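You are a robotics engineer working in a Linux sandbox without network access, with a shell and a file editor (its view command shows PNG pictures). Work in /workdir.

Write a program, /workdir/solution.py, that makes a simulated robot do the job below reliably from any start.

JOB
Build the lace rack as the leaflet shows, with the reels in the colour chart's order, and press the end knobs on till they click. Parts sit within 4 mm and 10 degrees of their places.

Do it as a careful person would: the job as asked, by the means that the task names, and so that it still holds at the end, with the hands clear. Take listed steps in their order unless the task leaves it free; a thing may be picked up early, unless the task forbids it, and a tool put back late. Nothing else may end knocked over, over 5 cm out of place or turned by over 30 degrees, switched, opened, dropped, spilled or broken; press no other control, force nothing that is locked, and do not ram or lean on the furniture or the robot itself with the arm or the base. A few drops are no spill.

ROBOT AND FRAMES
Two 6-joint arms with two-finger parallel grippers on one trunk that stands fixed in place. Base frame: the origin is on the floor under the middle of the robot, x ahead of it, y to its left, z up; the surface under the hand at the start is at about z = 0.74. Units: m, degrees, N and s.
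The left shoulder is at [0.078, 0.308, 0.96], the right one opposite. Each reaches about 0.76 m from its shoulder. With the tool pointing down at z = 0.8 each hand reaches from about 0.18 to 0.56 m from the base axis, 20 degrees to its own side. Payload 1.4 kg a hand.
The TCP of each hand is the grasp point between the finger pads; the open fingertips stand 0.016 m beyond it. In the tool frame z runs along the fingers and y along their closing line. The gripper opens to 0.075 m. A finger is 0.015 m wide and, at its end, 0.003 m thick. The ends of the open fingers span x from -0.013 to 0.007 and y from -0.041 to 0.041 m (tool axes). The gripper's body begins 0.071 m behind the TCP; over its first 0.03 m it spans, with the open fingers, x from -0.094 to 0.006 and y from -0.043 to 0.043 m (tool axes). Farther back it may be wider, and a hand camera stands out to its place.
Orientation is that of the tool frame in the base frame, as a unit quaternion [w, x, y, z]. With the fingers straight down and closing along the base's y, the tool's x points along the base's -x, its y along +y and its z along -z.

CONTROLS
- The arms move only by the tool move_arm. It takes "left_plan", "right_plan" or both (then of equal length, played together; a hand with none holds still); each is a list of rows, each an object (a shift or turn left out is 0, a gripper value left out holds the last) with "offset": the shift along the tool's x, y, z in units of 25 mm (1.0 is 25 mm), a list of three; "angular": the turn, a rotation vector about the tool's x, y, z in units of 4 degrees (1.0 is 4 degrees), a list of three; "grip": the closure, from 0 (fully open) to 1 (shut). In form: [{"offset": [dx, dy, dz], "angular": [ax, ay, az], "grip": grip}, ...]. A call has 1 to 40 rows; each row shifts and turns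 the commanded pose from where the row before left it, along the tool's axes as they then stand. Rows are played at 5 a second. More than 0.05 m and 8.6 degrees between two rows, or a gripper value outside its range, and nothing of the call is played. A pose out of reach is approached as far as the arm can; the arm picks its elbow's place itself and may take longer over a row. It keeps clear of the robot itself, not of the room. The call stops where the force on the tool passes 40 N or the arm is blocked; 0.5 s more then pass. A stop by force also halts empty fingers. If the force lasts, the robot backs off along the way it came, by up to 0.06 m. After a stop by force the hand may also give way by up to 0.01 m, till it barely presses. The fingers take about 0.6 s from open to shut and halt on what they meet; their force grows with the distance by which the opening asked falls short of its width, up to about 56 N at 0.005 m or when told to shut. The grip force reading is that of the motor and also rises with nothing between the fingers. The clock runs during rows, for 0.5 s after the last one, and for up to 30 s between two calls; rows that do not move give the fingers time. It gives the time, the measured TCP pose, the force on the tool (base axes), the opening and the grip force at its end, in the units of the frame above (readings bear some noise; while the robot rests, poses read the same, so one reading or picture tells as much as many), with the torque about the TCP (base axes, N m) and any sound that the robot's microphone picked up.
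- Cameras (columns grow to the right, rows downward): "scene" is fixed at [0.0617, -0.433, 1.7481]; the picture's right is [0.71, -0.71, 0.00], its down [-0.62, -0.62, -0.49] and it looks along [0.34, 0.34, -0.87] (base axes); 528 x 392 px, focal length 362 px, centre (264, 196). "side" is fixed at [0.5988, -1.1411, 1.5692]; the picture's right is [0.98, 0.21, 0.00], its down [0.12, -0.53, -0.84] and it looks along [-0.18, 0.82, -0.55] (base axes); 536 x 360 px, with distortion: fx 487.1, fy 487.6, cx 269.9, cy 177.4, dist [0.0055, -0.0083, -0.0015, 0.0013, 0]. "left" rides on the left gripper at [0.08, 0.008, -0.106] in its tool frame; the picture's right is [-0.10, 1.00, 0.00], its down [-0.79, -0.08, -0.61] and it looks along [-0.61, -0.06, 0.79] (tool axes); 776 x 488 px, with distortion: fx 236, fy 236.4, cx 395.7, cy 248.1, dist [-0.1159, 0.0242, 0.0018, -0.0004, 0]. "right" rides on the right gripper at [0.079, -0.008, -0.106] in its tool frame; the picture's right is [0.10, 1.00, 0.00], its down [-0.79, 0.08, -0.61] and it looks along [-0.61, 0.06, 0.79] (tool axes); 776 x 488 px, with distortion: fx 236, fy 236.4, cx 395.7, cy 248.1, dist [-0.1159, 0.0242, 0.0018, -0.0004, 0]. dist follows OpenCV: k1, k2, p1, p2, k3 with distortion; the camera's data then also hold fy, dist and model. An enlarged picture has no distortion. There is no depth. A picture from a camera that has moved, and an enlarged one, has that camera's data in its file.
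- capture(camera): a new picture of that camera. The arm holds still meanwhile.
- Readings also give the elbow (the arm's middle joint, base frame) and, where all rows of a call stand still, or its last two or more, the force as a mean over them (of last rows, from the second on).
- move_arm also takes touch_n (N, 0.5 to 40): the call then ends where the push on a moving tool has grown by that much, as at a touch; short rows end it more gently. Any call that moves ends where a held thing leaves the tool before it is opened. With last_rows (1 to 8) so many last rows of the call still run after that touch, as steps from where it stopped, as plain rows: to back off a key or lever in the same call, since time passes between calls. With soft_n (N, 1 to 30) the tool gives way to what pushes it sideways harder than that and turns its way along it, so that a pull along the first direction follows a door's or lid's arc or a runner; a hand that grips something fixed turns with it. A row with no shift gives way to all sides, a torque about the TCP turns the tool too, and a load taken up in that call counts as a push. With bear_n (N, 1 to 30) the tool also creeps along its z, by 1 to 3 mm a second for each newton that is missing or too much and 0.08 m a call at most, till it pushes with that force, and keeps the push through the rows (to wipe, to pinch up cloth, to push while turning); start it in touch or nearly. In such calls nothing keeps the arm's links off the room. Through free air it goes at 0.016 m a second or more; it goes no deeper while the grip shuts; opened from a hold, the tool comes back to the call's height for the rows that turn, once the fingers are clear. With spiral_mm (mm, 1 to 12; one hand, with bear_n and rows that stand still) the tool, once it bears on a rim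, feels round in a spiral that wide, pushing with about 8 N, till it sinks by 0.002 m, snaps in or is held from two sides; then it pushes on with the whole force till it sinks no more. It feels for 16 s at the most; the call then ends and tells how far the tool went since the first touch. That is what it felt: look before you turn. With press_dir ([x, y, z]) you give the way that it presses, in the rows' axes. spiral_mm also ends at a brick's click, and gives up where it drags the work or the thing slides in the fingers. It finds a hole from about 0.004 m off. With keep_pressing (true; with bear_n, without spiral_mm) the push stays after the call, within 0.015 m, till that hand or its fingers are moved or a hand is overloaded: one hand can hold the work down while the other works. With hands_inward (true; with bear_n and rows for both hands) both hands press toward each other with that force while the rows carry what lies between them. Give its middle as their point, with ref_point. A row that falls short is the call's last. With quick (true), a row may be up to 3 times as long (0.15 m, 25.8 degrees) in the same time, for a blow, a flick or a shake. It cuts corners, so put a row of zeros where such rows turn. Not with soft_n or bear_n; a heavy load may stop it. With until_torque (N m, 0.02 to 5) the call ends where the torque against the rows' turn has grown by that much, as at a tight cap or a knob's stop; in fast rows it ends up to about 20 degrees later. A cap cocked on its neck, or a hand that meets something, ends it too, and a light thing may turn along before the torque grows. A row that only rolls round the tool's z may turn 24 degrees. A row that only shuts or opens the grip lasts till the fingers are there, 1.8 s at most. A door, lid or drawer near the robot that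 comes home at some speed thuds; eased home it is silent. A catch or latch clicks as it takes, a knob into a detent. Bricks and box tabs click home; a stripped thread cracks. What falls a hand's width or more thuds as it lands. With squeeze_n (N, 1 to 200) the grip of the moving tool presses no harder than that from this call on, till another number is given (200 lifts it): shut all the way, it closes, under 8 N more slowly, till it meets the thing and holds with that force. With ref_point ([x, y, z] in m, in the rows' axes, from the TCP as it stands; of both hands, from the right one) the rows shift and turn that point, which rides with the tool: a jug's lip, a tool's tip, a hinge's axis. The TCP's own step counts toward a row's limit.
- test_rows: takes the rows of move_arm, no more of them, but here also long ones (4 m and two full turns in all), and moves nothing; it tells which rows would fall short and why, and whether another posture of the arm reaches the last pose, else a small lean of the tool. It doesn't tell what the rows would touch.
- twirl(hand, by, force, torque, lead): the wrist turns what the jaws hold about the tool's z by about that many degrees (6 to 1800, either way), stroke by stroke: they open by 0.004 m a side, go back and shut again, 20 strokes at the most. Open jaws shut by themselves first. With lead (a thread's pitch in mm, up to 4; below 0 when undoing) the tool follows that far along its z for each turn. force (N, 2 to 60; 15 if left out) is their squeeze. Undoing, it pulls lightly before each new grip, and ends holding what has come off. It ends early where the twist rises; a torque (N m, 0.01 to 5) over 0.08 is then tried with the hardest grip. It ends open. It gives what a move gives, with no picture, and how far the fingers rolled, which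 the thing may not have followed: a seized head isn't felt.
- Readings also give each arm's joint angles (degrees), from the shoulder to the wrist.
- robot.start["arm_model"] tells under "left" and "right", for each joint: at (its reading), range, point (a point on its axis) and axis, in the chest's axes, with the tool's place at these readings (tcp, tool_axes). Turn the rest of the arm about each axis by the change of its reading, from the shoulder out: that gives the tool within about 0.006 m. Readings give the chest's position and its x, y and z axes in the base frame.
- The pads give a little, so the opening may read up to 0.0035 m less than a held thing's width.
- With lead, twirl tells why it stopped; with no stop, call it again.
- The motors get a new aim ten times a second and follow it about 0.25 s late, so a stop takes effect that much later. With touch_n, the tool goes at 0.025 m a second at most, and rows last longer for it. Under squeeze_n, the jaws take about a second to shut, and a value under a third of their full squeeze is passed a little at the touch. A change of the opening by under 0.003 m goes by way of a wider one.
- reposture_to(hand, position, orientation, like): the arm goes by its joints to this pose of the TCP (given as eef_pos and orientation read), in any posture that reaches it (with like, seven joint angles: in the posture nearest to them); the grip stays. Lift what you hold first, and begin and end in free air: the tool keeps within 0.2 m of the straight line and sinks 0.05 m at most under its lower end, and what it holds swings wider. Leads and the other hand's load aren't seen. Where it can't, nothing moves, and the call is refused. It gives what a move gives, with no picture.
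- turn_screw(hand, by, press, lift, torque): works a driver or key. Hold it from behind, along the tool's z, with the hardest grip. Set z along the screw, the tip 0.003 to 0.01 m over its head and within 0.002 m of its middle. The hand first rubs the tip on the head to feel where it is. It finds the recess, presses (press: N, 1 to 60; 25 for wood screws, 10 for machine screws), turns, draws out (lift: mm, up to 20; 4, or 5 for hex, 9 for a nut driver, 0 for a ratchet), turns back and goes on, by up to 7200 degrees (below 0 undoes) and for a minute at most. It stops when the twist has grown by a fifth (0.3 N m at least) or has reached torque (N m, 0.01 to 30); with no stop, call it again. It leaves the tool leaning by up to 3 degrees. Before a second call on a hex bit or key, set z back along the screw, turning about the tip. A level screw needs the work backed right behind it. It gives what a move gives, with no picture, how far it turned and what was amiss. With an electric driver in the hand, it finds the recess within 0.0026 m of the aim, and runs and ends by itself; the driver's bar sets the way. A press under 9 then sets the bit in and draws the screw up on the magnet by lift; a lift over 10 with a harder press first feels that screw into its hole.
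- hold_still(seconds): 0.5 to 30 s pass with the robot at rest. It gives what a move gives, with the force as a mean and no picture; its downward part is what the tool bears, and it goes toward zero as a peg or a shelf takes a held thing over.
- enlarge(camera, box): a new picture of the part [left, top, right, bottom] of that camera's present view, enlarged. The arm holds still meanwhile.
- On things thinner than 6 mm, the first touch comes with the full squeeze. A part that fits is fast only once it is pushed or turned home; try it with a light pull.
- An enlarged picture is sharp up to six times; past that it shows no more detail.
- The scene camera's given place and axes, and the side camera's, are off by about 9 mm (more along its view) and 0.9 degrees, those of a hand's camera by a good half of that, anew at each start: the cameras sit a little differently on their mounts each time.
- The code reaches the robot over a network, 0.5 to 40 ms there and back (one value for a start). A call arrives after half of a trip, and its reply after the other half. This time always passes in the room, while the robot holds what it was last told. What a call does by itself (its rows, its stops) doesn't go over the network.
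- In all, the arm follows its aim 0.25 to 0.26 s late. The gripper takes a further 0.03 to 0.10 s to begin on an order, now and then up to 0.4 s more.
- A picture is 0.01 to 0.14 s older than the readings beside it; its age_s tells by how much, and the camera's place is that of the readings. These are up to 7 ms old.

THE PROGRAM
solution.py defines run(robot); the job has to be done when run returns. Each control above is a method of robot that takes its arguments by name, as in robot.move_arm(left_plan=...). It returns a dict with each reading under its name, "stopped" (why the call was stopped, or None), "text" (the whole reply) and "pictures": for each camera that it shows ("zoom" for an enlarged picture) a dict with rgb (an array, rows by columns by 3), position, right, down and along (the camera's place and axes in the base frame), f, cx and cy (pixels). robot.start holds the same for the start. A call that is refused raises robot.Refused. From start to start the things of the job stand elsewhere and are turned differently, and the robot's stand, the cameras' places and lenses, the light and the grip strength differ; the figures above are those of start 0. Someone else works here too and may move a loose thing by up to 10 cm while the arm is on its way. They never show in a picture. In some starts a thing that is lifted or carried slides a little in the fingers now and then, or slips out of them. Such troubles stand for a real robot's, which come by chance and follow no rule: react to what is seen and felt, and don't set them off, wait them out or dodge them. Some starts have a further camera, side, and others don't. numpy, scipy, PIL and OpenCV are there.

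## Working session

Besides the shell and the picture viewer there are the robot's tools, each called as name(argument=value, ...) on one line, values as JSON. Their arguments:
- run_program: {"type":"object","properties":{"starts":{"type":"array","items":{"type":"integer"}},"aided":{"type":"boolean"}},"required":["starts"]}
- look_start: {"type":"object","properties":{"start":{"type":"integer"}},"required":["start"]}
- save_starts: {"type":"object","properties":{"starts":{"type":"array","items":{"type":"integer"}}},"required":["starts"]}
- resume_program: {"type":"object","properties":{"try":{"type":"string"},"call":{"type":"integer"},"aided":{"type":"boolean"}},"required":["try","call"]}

Start 0 reads:
t: 0.0
left_eef_pos: [0.2842, 0.4268, 0.9599]
left_orientation: [-0.003, -0.001, 1.0, 0.003]
left_force: [-0.3, 0.5, 0.6]
left_wrist_torque: [0.01, 0.0, 0.0]
left_grip_width: 0.0753
left_grip_force: 0.1
left_joint angles: [-25.1, 5.6, 0.0, 103.4, 71.1, 90.4, -25.0]
left_elbow: [0.1001, 0.3182, 1.2224]
right_eef_pos: [0.2348, -0.4923, 0.9613]
right_orientation: [-0.004, 0.002, 1.0, -0.002]
right_force: [0.2, 0.0, 0.2]
right_wrist_torque: [0.02, 0.02, -0.01]
right_grip_width: 0.0749
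right_grip_force: 0.0
right_joint angles: [-41.0, 4.5, 0.0, 104.2, 71.5, 90.5, -40.8]
right_elbow: [0.0902, -0.3264, 1.2212]
chest position: [0.0001, -0.0001, 0.96]
chest axes: [[1.0, -0.0002, 0.0], [0.0002, 1.0, 0.0], [0.0, 0.0, 1.0]]
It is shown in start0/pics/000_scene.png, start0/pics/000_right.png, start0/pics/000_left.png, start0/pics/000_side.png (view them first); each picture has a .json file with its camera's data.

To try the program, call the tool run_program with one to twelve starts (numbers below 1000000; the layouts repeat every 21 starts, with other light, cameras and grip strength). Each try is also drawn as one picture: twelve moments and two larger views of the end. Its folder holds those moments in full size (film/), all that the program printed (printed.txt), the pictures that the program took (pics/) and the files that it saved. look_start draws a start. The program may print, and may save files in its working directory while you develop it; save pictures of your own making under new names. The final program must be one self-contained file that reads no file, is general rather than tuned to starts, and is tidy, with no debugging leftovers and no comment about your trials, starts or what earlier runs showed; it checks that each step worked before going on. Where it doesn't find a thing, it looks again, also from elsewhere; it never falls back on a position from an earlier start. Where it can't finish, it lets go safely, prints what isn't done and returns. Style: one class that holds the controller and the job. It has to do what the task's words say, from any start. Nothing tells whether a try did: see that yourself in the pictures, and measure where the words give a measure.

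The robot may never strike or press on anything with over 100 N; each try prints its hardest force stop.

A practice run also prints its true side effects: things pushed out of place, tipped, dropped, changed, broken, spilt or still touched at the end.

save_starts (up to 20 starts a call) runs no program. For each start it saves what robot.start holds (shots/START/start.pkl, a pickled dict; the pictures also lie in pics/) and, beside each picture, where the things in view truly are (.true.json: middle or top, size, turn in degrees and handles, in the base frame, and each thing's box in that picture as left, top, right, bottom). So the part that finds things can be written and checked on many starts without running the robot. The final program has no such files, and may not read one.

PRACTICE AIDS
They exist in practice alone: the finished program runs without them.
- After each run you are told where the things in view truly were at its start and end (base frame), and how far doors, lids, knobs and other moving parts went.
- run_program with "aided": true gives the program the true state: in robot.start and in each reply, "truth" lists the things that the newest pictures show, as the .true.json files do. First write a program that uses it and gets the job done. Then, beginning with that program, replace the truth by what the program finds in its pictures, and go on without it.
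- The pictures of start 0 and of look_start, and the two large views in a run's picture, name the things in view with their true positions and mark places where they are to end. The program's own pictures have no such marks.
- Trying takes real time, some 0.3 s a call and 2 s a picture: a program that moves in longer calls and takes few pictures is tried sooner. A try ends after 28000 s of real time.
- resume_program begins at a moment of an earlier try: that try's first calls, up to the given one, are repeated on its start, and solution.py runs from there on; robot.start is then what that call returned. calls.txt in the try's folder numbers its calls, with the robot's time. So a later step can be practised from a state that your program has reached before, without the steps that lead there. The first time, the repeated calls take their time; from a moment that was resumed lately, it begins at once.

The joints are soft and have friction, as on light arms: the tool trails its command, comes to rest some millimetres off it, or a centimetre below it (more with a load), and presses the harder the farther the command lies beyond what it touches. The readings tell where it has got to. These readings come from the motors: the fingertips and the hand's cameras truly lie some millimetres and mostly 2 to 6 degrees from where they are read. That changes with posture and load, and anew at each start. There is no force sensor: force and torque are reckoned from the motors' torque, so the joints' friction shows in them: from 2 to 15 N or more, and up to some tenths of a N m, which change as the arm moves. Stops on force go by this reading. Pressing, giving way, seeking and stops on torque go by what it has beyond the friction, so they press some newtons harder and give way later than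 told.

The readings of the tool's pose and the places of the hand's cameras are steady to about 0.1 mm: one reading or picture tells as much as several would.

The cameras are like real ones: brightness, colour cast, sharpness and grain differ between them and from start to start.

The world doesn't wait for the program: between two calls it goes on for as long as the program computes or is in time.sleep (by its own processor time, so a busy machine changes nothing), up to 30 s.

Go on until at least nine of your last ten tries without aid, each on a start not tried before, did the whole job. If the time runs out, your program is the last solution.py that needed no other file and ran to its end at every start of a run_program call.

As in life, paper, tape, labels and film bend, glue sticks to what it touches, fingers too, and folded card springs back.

```bash
cd /workdir; ls -laR . | head -60; cat start0/pics/*.json; nproc; free -g; python3 -c "import cv2, scipy, numpy; print(cv2.__version__, scipy.__version__, numpy.__version__)"
```

```text
.:
total 16
drwxr-xr-x  4 agent agent 4096 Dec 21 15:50 .
drwxr-xr-x 22 root  root  4096 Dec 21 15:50 ..
drwxr-xr-x  2 agent agent 4096 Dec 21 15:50 pics
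drwxr-xr-x  3 agent agent 4096 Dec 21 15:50 start0

./pics:
total 8
drwxr-xr-x 2 agent agent 4096 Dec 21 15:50 .
drwxr-xr-x 4 agent agent 4096 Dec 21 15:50 ..

./start0:
total 12
drwxr-xr-x 3 agent agent 4096 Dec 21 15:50 .
drwxr-xr-x 4 agent agent 4096 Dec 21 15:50 ..
drwxr-xr-x 2 agent agent 4096 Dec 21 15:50 pics

./start0/pics:
total 1540
drwxr-xr-x 2 agent agent   4096 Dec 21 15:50 .
drwxr-xr-x 3 agent agent   4096 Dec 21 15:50 ..
-rw-r--r-- 1 agent agent    278 Jan  1  1970 000_left.json
-rw-r--r-- 1 agent agent 470273 Jan  1  1970 000_left.png
-rw-r--r-- 1 agent agent    279 Jan  1  1970 000_right.json
-rw-r--r-- 1 agent agent 472753 Jan  1  1970 000_right.png
-rw-r--r-- 1 agent agent    197 Jan  1  1970 000_scene.json
-rw-r--r-- 1 agent agent 315156 Jan  1  1970 000_scene.png
-rw-r--r-- 1 agent agent    276 Jan  1  1970 000_side.json
-rw-r--r-- 1 agent agent 287942 Jan  1  1970 000_side.png
{"position": [0.2051, 0.4339, 1.0658], "right": [0.0955, 0.9954, 0.0045], "down": [0.7894, -0.0785, 0.6087], "along": [0.6063, -0.0547, -0.7933], "f": 236.0, "cx": 395.7, "cy": 248.1, "fy": 236.4, "dist": [-0.1159, 0.0242, 0.0018, -0.0004, 0], "model": "radial", "age_s": 0.097}{"position": [0.1567, -0.4991, 1.0681], "right": [-0.0936, 0.9956, -0.0041], "down": [0.7916, 0.0769, 0.6062], "along": [0.6038, 0.0534, -0.7953], "f": 236.0, "cx": 395.7, "cy": 248.1, "fy": 236.4, "dist": [-0.1159, 0.0242, 0.0018, -0.0004, 0], "model": "radial", "age_s": 0.108}{"position": [0.0617, -0.433, 1.7481], "right": [0.7064, -0.7078, 0.0], "down": [-0.6187, -0.6175, -0.4857], "along": [0.3438, 0.3431, -0.8741], "f": 362.5, "cx": 264.0, "cy": 196.0, "age_s": 0.09}{"position": [0.5988, -1.1411, 1.5692], "right": [0.9772, 0.2125, 0.0], "down": [0.116, -0.5335, -0.8378], "along": [-0.1781, 0.8187, -0.5459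], "f": 487.1, "cx": 269.9, "cy": 177.4, "fy": 487.6, "dist": [0.0055, -0.0083, -0.0015, 0.0013, 0], "model": "radial", "age_s": 0.096}2
               total        used        free      shared  buff/cache   available
Mem:               3           0           3           0           0           3
Swap:              0           0           0
4.12.0 1.16.1 2.3.5
```

View /workdir/start0/pics/000_scene.png

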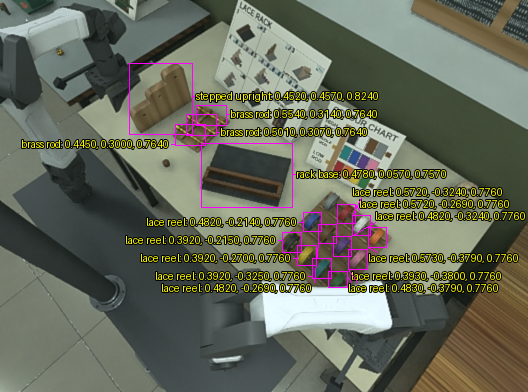

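View /workdir/start0/pics/000_right.png

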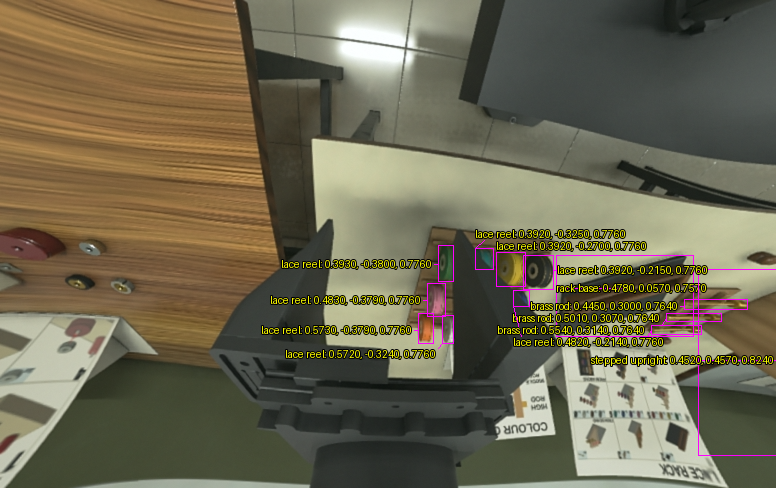

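View /workdir/start0/pics/000_left.png

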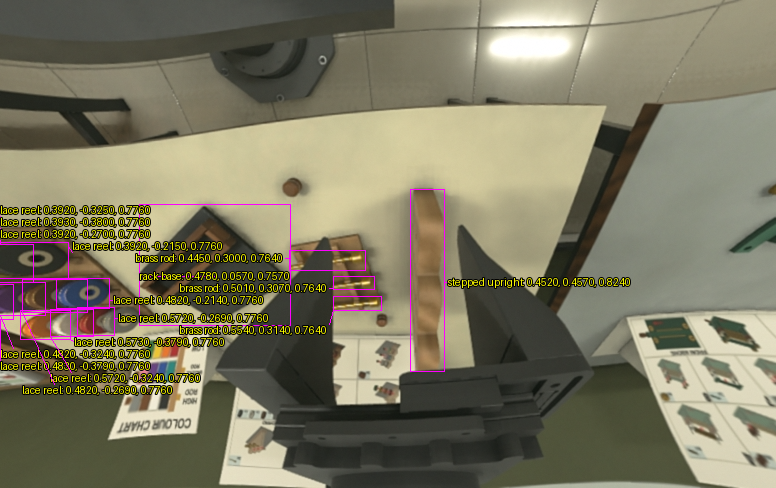

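View /workdir/start0/pics/000_side.png

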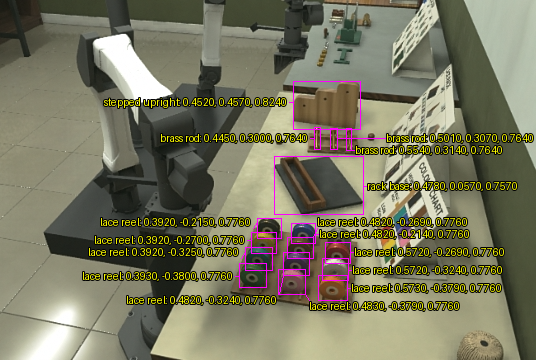

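save_starts(starts=[0,1,2,3,4,5,6,7,8,9,10,11,12,13,14,15,16,17,18,19])

```text
shots/0: start.pkl, pics/000_scene.true.json, pics/000_right.true.json, pics/000_left.true.json, pics/000_side.true.json
shots/1: start.pkl, pics/000_scene.true.json, pics/000_right.true.json, pics/000_left.true.json, pics/000_side.true.json
shots/2: start.pkl, pics/000_scene.true.json, pics/000_right.true.json, pics/000_left.true.json, pics/000_side.true.json
shots/3: start.pkl, pics/000_scene.true.json, pics/000_right.true.json, pics/000_left.true.json, pics/000_side.true.json
shots/4: start.pkl, pics/000_scene.true.json, pics/000_right.true.json, pics/000_left.true.json, pics/000_side.true.json
shots/5: start.pkl, pics/000_scene.true.json, pics/000_right.true.json, pics/000_left.true.json, pics/000_side.true.json
shots/6: start.pkl, pics/000_scene.true.json, pics/000_right.true.json, pics/000_left.true.json, pics/000_side.true.json
shots/7: start.pkl, pics/000_scene.true.json, pics/000_right.true.json, pics/000_left.true.json, pics/000_side.true.json
shots/8: start.pkl, pics/000_scene.true.json, pics/000_right.true.json, pics/000_left.true.json, pics/000_side.true.json
shots/9: start.pkl, pics/000_scene.true.json, pics/000_right.true.json, pics/000_left.true.json, pics/000_side.true.json
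shots/10: start.pkl, pics/000_scene.true.json, pics/000_right.true.json, pics/000_left.true.json, pics/000_side.true.json
shots/11: start.pkl, pics/000_scene.true.json, pics/000_right.true.json, pics/000_left.true.json, pics/000_side.true.json
shots/12: start.pkl, pics/000_scene.true.json, pics/000_right.true.json, pics/000_left.true.json, pics/000_side.true.json
shots/13: start.pkl, pics/000_scene.true.json, pics/000_right.true.json, pics/000_left.true.json, pics/000_side.true.json
shots/14: start.pkl, pics/000_scene.true.json, pics/000_right.true.json, pics/000_left.true.json, pics/000_side.true.json
shots/15: start.pkl, pics/000_scene.true.json, pics/000_right.true.json, pics/000_left.true.json, pics/000_side.true.json
shots/16: start.pkl, pics/000_scene.true.json, pics/000_right.true.json, pics/000_left.true.json, pics/000_side.true.json
shots/17: start.pkl, pics/000_scene.true.json, pics/000_right.true.json, pics/000_left.true.json, pics/000_side.true.json
shots/18: start.pkl, pics/000_scene.true.json, pics/000_right.true.json, pics/000_left.true.json, pics/000_side.true.json
shots/19: start.pkl, pics/000_scene.true.json, pics/000_right.true.json, pics/000_left.true.json, pics/000_side.true.json
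```

```bash
cd /workdir; cat > solution.py <<'E'
import pickle
def run(robot):
    print({k:(v if k not in('pictures',) else list(v)) for k,v in robot.start.items()})
    robot.enlarge(camera="scene", box=[210,0,340,120])
    robot.enlarge(camera="scene", box=[300,95,410,195])
    robot.enlarge(camera="scene", box=[120,55,240,175])
    robot.enlarge(camera="scene", box=[190,130,300,220])
    robot.enlarge(camera="scene", box=[275,185,395,295])
    robot.enlarge(camera="side", box=[280,70,390,160])
    robot.enlarge(camera="side", box=[270,140,380,220])
    robot.enlarge(camera="side", box=[230,210,370,320])
    robot.enlarge(camera="right", box=[550,330,740,488])
    robot.enlarge(camera="left", box=[260,160,460,380])
E
```

```text
(no output)
```

run_program(starts=[0], aided=true)

```text
start 0: the program ran to its end; ended at 0 s after 10 calls; force stops 0; side effects: none; picture: runs/002_start0/film.png
truly, at the start (base frame, m): rack base middle [0.478, 0.057, 0.757], turned 29.0 degrees; stepped upright middle [0.452, 0.457, 0.824], turned -93.0 degrees; brass rod middle [0.445, 0.3, 0.764], turned 7.0 degrees; lace reel middle [0.572, -0.269, 0.776], turned 90.0 degrees; lace reel middle [0.573, -0.379, 0.776], turned 90.0 degrees; lace reel middle [0.392, -0.27, 0.776], turned 90.0 degrees; lace reel middle [0.393, -0.38, 0.776], turned 90.0 degrees; brass rod middle [0.501, 0.307, 0.764], turned -173.0 degrees; lace reel middle [0.392, -0.325, 0.776], turned 90.0 degrees; lace reel middle [0.482, -0.214, 0.776], turned 90.0 degrees; lace reel middle [0.482, -0.324, 0.776], turned 90.0 degrees; lace reel middle [0.483, -0.379, 0.776], turned 90.0 degrees; brass rod middle [0.554, 0.314, 0.764], turned 7.0 degrees; lace reel middle [0.392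, -0.215, 0.776], turned 90.0 degrees; lace reel middle [0.572, -0.324, 0.776], turned 90.0 degrees; lace reel middle [0.482, -0.269, 0.776], turned 90.0 degrees
truly, at the end (base frame, m): rack base middle [0.478, 0.057, 0.757], turned 29.0 degrees; stepped upright middle [0.452, 0.457, 0.824], turned -93.0 degrees; brass rod middle [0.445, 0.3, 0.764], turned 7.0 degrees; lace reel middle [0.572, -0.269, 0.776], turned 90.0 degrees; lace reel middle [0.573, -0.379, 0.776], turned 90.0 degrees; lace reel middle [0.392, -0.27, 0.776], turned 90.0 degrees; lace reel middle [0.393, -0.38, 0.776], turned 90.0 degrees; brass rod middle [0.501, 0.307, 0.764], turned -173.0 degrees; lace reel middle [0.392, -0.325, 0.776], turned 90.0 degrees; lace reel middle [0.482, -0.214, 0.776], turned 90.0 degrees; lace reel middle [0.482, -0.324, 0.776], turned 90.0 degrees; lace reel middle [0.483, -0.379, 0.776], turned 90.0 degrees; brass rod middle [0.554, 0.314, 0.764], turned 7.0 degrees; lace reel middle [0.392, -0.215, 0.776], turned 90.0 degrees; lace reel middle [0.572, -0.324, 0.776], turned 90.0 degrees; lace reel middle [0.482, -0.269, 0.776], turned 90.0 degrees
 {'name': 'lace reel', 'centre': [0.482, -0.214, 0.776], 'size': [0.056, 0.056, 0.018], 'yaw': 90.0, 'tilt': 90, 'foot_top_z': [0.748, 0.804]}, {'name': 'lace reel', 'centre': [0.482, -0.324, 0.776], 'size': [0.056, 0.056, 0.018], 'yaw': 90.0, 'tilt': 90, 'foot_top_z': [0.748, 0.804]}, {'name': 'lace reel', 'centre': [0.483, -0.379, 0.776], 'size': [0.056, 0.056, 0.018], 'yaw': 90.0, 'tilt': 90, 'foot_top_z': [0.748, 0.804]}, {'name': 'brass rod', 'centre': [0.554, 0.314, 0.764], 'size': [0.02, 0.02, 0.131], 'yaw': 7.0, 'tilt': 90, 'foot_top_z': [0.752, 0.776]}, {'name': 'lace reel', 'centre': [0.392, -0.215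, 0.776], 'size': [0.056, 0.056, 0.018], 'yaw': 90.0, 'tilt': 90, 'foot_top_z': [0.748, 0.804]}, {'name': 'lace reel', 'centre': [0.572, -0.324, 0.776], 'size': [0.056, 0.056, 0.018], 'yaw': 90.0, 'tilt': 90, 'foot_top_z': [0.748, 0.804]}, {'name': 'lace reel', 'centre': [0.482, -0.269, 0.776], 'size': [0.056, 0.056, 0.018], 'yaw': 90.0, 'tilt': 90, 'foot_top_z': [0.748, 0.804]}], 'pictures': ['scene', 'right', 'left', 'side'], 'arm_model': {'left': {'at': [-25.14, 5.63, 0.0, 103.35, 71.12, 90.39, -25.0], 'range': [[-148.0, 173.0], [-88.0, 118.0], [0.0, 0.0], [2.0, 175.0], [-88.0, 88.0], [2.0, 178.0], [-118.0, 118.0]], 'point': [[0.06, 0.3, -0.0409], [0.0781, 0.3085, 0.0], [0.0781, 0.3085, 0.0], [0.1016, 0.3195, 0.2627], [0.3289, 0.4262, 0.2398], [0.3646, 0.4429, 0.1657], [0.3287, 0.4264, 0.1305]], 'axis': [[0.0, 0.0, -1.0], [-0.4249, 0.9053, 0.0], [0.0, 0.0, 0.0], [-0.4249, 0.9053, 0.0], [-0.4249, 0.9053, 0.0], [0.9053, 0.4249, -0.0018], [0.0045, -0.0054, 1.0]], 'slides': [False, False, False, False, False, False, False], 'tcp': [0.2841, 0.427, -0.0003], 'tool_axes': [[-1.0, -0.0025, 0.0045], [-0.0025, 1.0, 0.0055], [-0.0045, 0.0054, -1.0]]}, 'right': {'at': [-41.04, 4.52, 0.0, 104.17, 71.47, 90.47, -40.84], 'range': [[-148.0, 173.0], [-88.0, 118.0], [0.0, 0.0], [2.0, 175.0], [-88.0, 88.0], [2.0, 178.0], [-118.0, 118.0]], 'point': [[0.06, -0.3, -0.0409], [0.0751, -0.3131, 0.0], [0.0751, -0.3131, 0.0], [0.0908, -0.3268, 0.2632], [0.2803, -0.4918, 0.2415], [0.31, -0.5176, 0.1674], [0.2799, -0.4918, 0.1322]], 'axis': [[0.0, 0.0, 1.0], [0.6566, 0.7542, 0.0], [0.0, 0.0, 0.0], [0.6566, 0.7542, 0.0], [0.6566, 0.7542, 0.0], [-0.7542, 0.6566, 0.0029], [-0.0076, -0.0043, -1.0]], 'slides': [False, False, False, False, False, False, False], 'tcp': [0.2349, -0.4922, 0.0015], 'tool_axes':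 [[-1.0, 0.0035, 0.0075], [0.0034, 1.0, -0.0043], [-0.0076, -0.0043, -1.0]]}}}
```

```bash
cd /workdir; ls -R runs | head -60; cat runs/002_start0/calls.txt; head -c 3000 runs/002_start0/printed.txt; echo; cat shots/0/pics/000_scene.true.json | head -c 2500; cat runs/002_start0/pics/001*.json
```

```text
runs:
002_start0

runs/002_start0:
calls.txt
film
film.png
pics
printed.txt
solution.py

runs/002_start0/film:
00_0s.png
01_0s.png
02_0s.png
03_0s.png
04_0s.png
05_0s.png
06_0s.png
07_0s.png
08_0s.png
09_0s.png
10_0s.png
11_0s.png

runs/002_start0/pics:
000_left.json
000_left.png
000_right.json
000_right.png
000_scene.json
000_scene.png
000_side.json
000_side.png
001_zoom.json
001_zoom.png
002_zoom.json
002_zoom.png
003_zoom.json
003_zoom.png
004_zoom.json
004_zoom.png
005_zoom.json
005_zoom.png
006_zoom.json
006_zoom.png
007_zoom.json
007_zoom.png
008_zoom.json
008_zoom.png
009_zoom.json
009_zoom.png
010_zoom.json
010_zoom.png
1 0.1 s enlarge
2 0.1 s enlarge
3 0.2 s enlarge
4 0.2 s enlarge
5 0.3 s enlarge
6 0.3 s enlarge
7 0.3 s enlarge
8 0.4 s enlarge
9 0.4 s enlarge
10 0.5 s enlarge
{'stopped': None, 'text': 't: 0.0\nleft_eef_pos: [0.2842, 0.4268, 0.9599]\nleft_orientation: [-0.003, -0.001, 1.0, 0.003]\nleft_force: [-0.3, 0.5, 0.6]\nleft_wrist_torque: [0.01, 0.0, 0.0]\nleft_grip_width: 0.0753\nleft_grip_force: 0.1\nleft_joint angles: [-25.1, 5.6, 0.0, 103.4, 71.1, 90.4, -25.0]\nleft_elbow: [0.1001, 0.3182, 1.2224]\nright_eef_pos: [0.2348, -0.4923, 0.9613]\nright_orientation: [-0.004, 0.002, 1.0, -0.002]\nright_force: [0.2, 0.0, 0.2]\nright_wrist_torque: [0.02, 0.02, -0.01]\nright_grip_width: 0.0749\nright_grip_force: 0.0\nright_joint angles: [-41.0, 4.5, 0.0, 104.2, 71.5, 90.5, -40.8]\nright_elbow: [0.0902, -0.3264, 1.2212]\nchest position: [0.0001, -0.0001, 0.96]\nchest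 axes: [[1.0, -0.0002, 0.0], [0.0002, 1.0, 0.0], [0.0, 0.0, 1.0]]', 't': 0.0, 'left_eef_pos': [0.2842, 0.4268, 0.9599], 'left_orientation': [-0.003, -0.001, 1.0, 0.003], 'left_force': [-0.3, 0.5, 0.6], 'left_wrist_torque': [0.01, 0.0, 0.0], 'left_grip_width': 0.0753, 'left_grip_force': 0.1, 'left_joint angles': [-25.1, 5.6, 0.0, 103.4, 71.1, 90.4, -25.0], 'left_elbow': [0.1001, 0.3182, 1.2224], 'right_eef_pos': [0.2348, -0.4923, 0.9613], 'right_orientation': [-0.004, 0.002, 1.0, -0.002], 'right_force': [0.2, 0.0, 0.2], 'right_wrist_torque': [0.02, 0.02, -0.01], 'right_grip_width': 0.0749, 'right_grip_force': 0.0, 'right_joint angles': [-41.0, 4.5, 0.0, 104.2, 71.5, 90.5, -40.8], 'right_elbow': [0.0902, -0.3264, 1.2212], 'chest position': [0.0001, -0.0001, 0.96], 'chest axes': [[1.0, -0.0002, 0.0], [0.0002, 1.0, 0.0], [0.0, 0.0, 1.0]], 'truth': [{'name': 'rack base', 'centre': [0.478, 0.057, 0.757], 'size': [0.185, 0.256, 0.034], 'yaw': 29.0, 'tilt': 0, 'foot_top_z': [0.74, 0.774]}, {'name': 'stepped upright', 'centre': [0.452, 0.457, 0.824], 'size': [0.028, 0.225, 0.168], 'yaw': -93.0, 'tilt': 0, 'foot_top_z': [0.74, 0.908]}, {'name': 'brass rod', 'centre': [0.445, 0.3, 0.764], 'size': [0.02, 0.02, 0.131], 'yaw': 7.0, 'tilt': 90, 'foot_top_z': [0.752, 0.776]}, {'name': 'lace reel', 'centre': [0.572, -0.269, 0.776], 'size': [0.056, 0.056, 0.018], 'yaw': 90.0, 'tilt': 90, 'foot_top_z': [0.748, 0.804]}, {'name': 'lace reel', 'centre': [0.573, -0.379, 0.776], 'size': [0.056, 0.056, 0.018], 'yaw': 90.0, 'tilt': 90, 'foot_top_z': [0.748, 0.804]}, {'name': 'lace reel', 'centre': [0.392, -0.27, 0.776], 'size': [0.056, 0.056, 0.018], 'yaw': 90.0, 'tilt': 90, 'foot_top_z': [0.748, 0.804]}, {'name': 'lace reel', 'centre': [0.393, -0.38, 0.776], 'size': [0.056, 0.056, 0.018], 'yaw':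 90.0, 'tilt': 90, 'foot_top_z': [0.748, 0.804]}, {'name': 'brass rod', 'centre': [0.501, 0.307, 0.764], 'size': [0.02, 0.02, 0.131], 'yaw': -173.0, 'tilt': 90, 'foot_top_z': [0.752, 0.776]}, {'name': 'lace reel', 'centre': [0.392, -0.325, 0.776], 'size': [0.056, 0.056, 0.018], 'yaw': 90.0, 'tilt': 90, 'foot_top_z': [0.748, 0.804]}, {'name': 'lace reel', 'centre': [0.482, -0.214, 0.776], 'size': [0.056, 0.056, 0.018], 'yaw': 90.0, 'tilt': 90, 'foot_top_z': [0.748, 0.804]}, {'name': 'lace reel'
{"time_s": 0.0, "things": [{"name": "rack base", "centre": [0.478, 0.057, 0.757], "size": [0.185, 0.256, 0.034], "yaw": 29.0, "tilt": 0, "foot_top_z": [0.74, 0.774], "box": [201, 143, 292, 207]}, {"name": "stepped upright", "centre": [0.452, 0.457, 0.824], "size": [0.028, 0.225, 0.168], "yaw": -93.0, "tilt": 0, "foot_top_z": [0.74, 0.908], "box": [129, 63, 192, 134]}, {"name": "brass rod", "centre": [0.445, 0.3, 0.764], "size": [0.02, 0.02, 0.131], "yaw": 7.0, "tilt": 90, "foot_top_z": [0.752, 0.776], "box": [175, 124, 205, 145]}, {"name": "lace reel", "centre": [0.572, -0.269, 0.776], "size": [0.056, 0.056, 0.018], "yaw": 90.0, "tilt": 90, "foot_top_z": [0.748, 0.804], "box": [337, 204, 355, 223]}, {"name": "lace reel", "centre": [0.573, -0.379, 0.776], "size": [0.056, 0.056, 0.018], "yaw": 90.0, "tilt": 90, "foot_top_z": [0.748, 0.804], "box": [368, 227, 386, 247]}, {"name": "lace reel", "centre": [0.392, -0.27, 0.776], "size": [0.056, 0.056, 0.018], "yaw": 90.0, "tilt": 90, "foot_top_z": [0.748, 0.804], "box": [297, 245, 316, 265]}, {"name": "lace reel", "centre": [0.393, -0.38, 0.776], "size": [0.056, 0.056, 0.018], "yaw": 90.0, "tilt": 90, "foot_top_z": [0.748, 0.804], "box": [328, 271, 347, 287]}, {"name": "brass rod", "centre": [0.501, 0.307, 0.764], "size": [0.02, 0.02, 0.131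], "yaw": -173.0, "tilt": 90, "foot_top_z": [0.752, 0.776], "box": [186, 114, 216, 135]}, {"name": "lace reel", "centre": [0.392, -0.325, 0.776], "size": [0.056, 0.056, 0.018], "yaw": 90.0, "tilt": 90, "foot_top_z": [0.748, 0.804], "box": [312, 258, 331, 278]}, {"name": "lace reel", "centre": [0.482, -0.214, 0.776], "size": [0.056, 0.056, 0.018], "yaw": 90.0, "tilt": 90, "foot_top_z": [0.748, 0.804], "box": [303, 212, 321, 231]}, {"name": "lace reel", "centre": [0.482, -0.324, 0.776], "size": [0.056, 0.056, 0.018], "yaw": 90.0, "tilt": 90, "foot_top_z": [0.748, 0.804], "box": [333, 236, 351, 256]}, {"name": "lace reel", "centre": [0.483, -0.379, 0.776], "size": [0.056, 0.056, 0.018], "yaw": 90.0, "tilt": 90, "foot_top_z": [0.748, 0.804], "box": [348, 249, 367, 269]}, {"name": "brass rod", "centre": [0.554, 0.314, 0.764], "size": [0.02, 0.02, 0.131], "yaw": 7.0, "tilt": 90, "foot_top_z": [0.752, 0.776], "box": [196, 105, 226, 125]}, {"name": "lace reel", "centre": [0.392, -0.215, 0.776], "size": [0.056, 0.056, 0.018], "yaw": 90.0, "tilt": 90, "foot_top_z": [0.748, 0.804], "box": [282, 232, 301, 252]}, {"name": "lace reel", "centre": [0.572, -0.324, 0.776], "size": [0.056, 0.056,{"position": [0.0617, -0.433, 1.7481], "right": [0.7064, -0.7078, 0.0], "down": [-0.6187, -0.6175, -0.4857], "along": [0.3438, 0.3431, -0.8741], "f": 1184.0, "cx": 228.1, "cy": 640.3, "age_s": 0.114}
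```

View /workdir/runs/002_start0/pics/001_zoom.png

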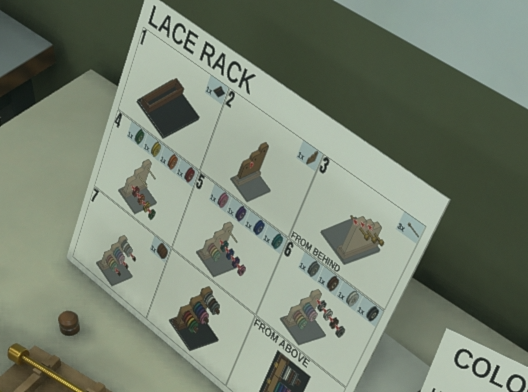

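View /workdir/runs/002_start0/pics/002_zoom.png

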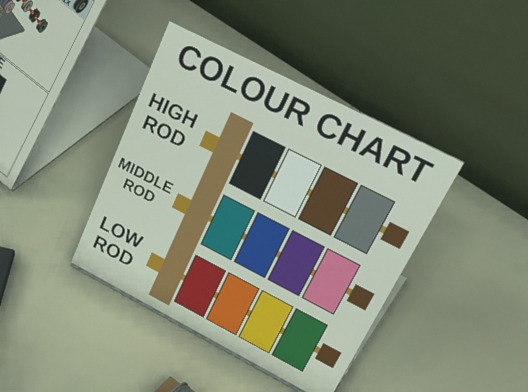

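View /workdir/runs/002_start0/pics/003_zoom.png

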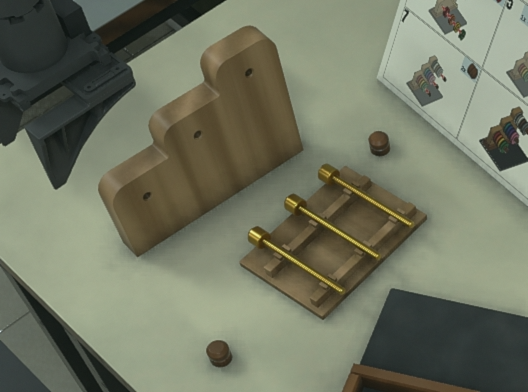

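View /workdir/runs/002_start0/pics/004_zoom.png

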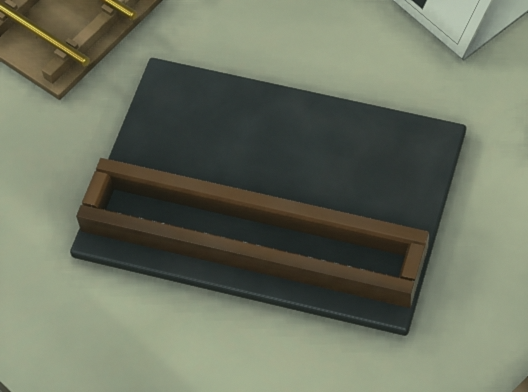

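View /workdir/runs/002_start0/pics/005_zoom.png

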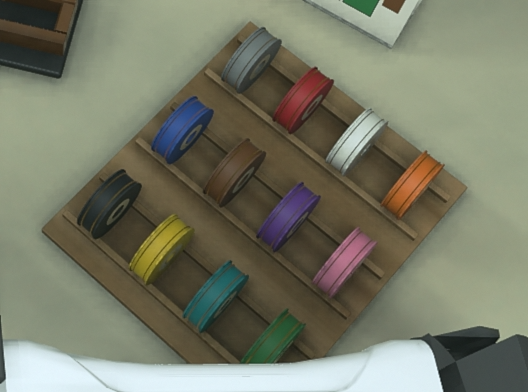

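View /workdir/runs/002_start0/pics/006_zoom.png

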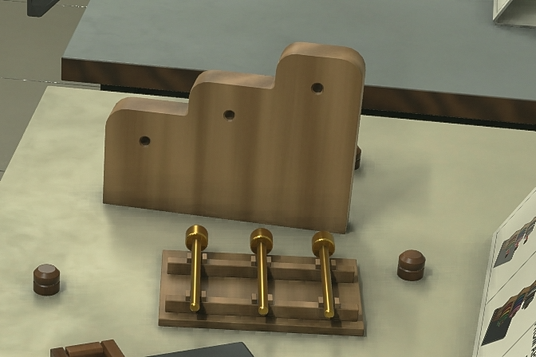

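View /workdir/runs/002_start0/pics/009_zoom.png

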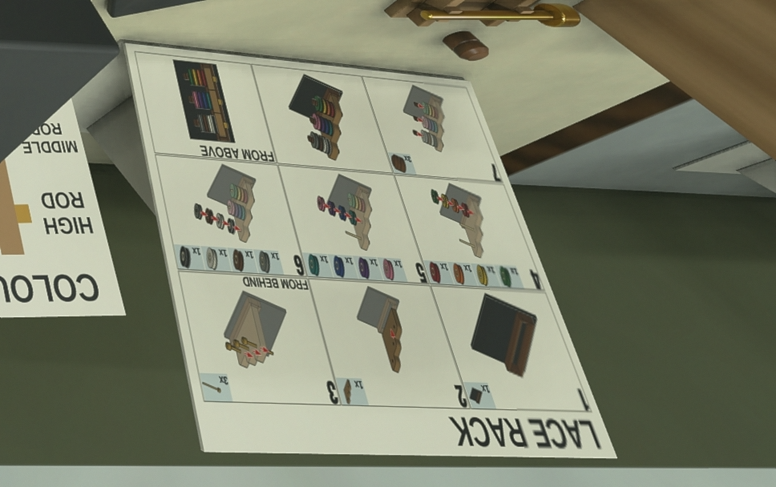

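View /workdir/runs/002_start0/pics/010_zoom.png

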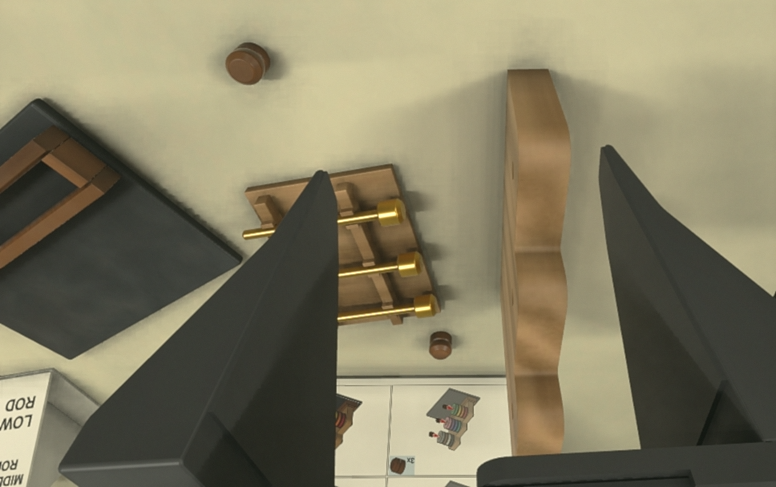

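```bash
cd /workdir; cat > solution.py <<'E'
def run(robot):
    for r in range(3):
        for c in range(3):
            x=570+c*42+ r*6; y=345+r*36
            robot.enlarge(camera="right", box=[x-8,y-8,x+60,y+42])
E
python3 - <<'E'
from PIL import Image
import glob
for k in range(4):
    W=Image.new('RGB',(528*3,392*2))
    for i in range(6):
        s=k*6+i
        if s>19: break
        W.paste(Image.open(f'shots/{s}/pics/000_scene.png'),((i%3)*528,(i//3)*392))
    W.save(f'pics/scenes{k}.png')
E
ls shots/*/pics | grep -c side.png
```

```text
20
```

run_program(starts=[0])

```text
start 0: the program ran to its end; ended at 1 s after 9 calls; force stops 0; side effects: none; picture: runs/003_start0/film.png
truly, at the start (base frame, m): rack base middle [0.478, 0.057, 0.757], turned 29.0 degrees; stepped upright middle [0.452, 0.457, 0.824], turned -93.0 degrees; brass rod middle [0.445, 0.3, 0.764], turned 7.0 degrees; lace reel middle [0.572, -0.269, 0.776], turned 90.0 degrees; lace reel middle [0.573, -0.379, 0.776], turned 90.0 degrees; lace reel middle [0.392, -0.27, 0.776], turned 90.0 degrees; lace reel middle [0.393, -0.38, 0.776], turned 90.0 degrees; brass rod middle [0.501, 0.307, 0.764], turned -173.0 degrees; lace reel middle [0.392, -0.325, 0.776], turned 90.0 degrees; lace reel middle [0.482, -0.214, 0.776], turned 90.0 degrees; lace reel middle [0.482, -0.324, 0.776], turned 90.0 degrees; lace reel middle [0.483, -0.379, 0.776], turned 90.0 degrees; brass rod middle [0.554, 0.314, 0.764], turned 7.0 degrees; lace reel middle [0.392, -0.215, 0.776], turned 90.0 degrees; lace reel middle [0.572, -0.324, 0.776], turned 90.0 degrees; lace reel middle [0.482, -0.269, 0.776], turned 90.0 degrees
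truly, at the end (base frame, m): rack base middle [0.478, 0.057, 0.757], turned 29.0 degrees; stepped upright middle [0.452, 0.457, 0.824], turned -93.0 degrees; brass rod middle [0.445, 0.3, 0.764], turned 7.0 degrees; lace reel middle [0.572, -0.269, 0.776], turned 90.0 degrees; lace reel middle [0.573, -0.379, 0.776], turned 90.0 degrees; lace reel middle [0.392, -0.27, 0.776], turned 90.0 degrees; lace reel middle [0.393, -0.38, 0.776], turned 90.0 degrees; brass rod middle [0.501, 0.307, 0.764], turned -173.0 degrees; lace reel middle [0.392, -0.325, 0.776], turned 90.0 degrees; lace reel middle [0.482, -0.214, 0.776], turned 90.0 degrees; lace reel middle [0.482, -0.324, 0.776], turned 90.0 degrees; lace reel middle [0.483, -0.379, 0.776], turned 90.0 degrees; brass rod middle [0.554, 0.314, 0.764], turned 7.0 degrees; lace reel middle [0.392, -0.215, 0.776], turned 90.0 degrees; lace reel middle [0.572, -0.324, 0.776], turned 90.0 degrees; lace reel middle [0.482, -0.269, 0.776], turned 90.0 degrees
```

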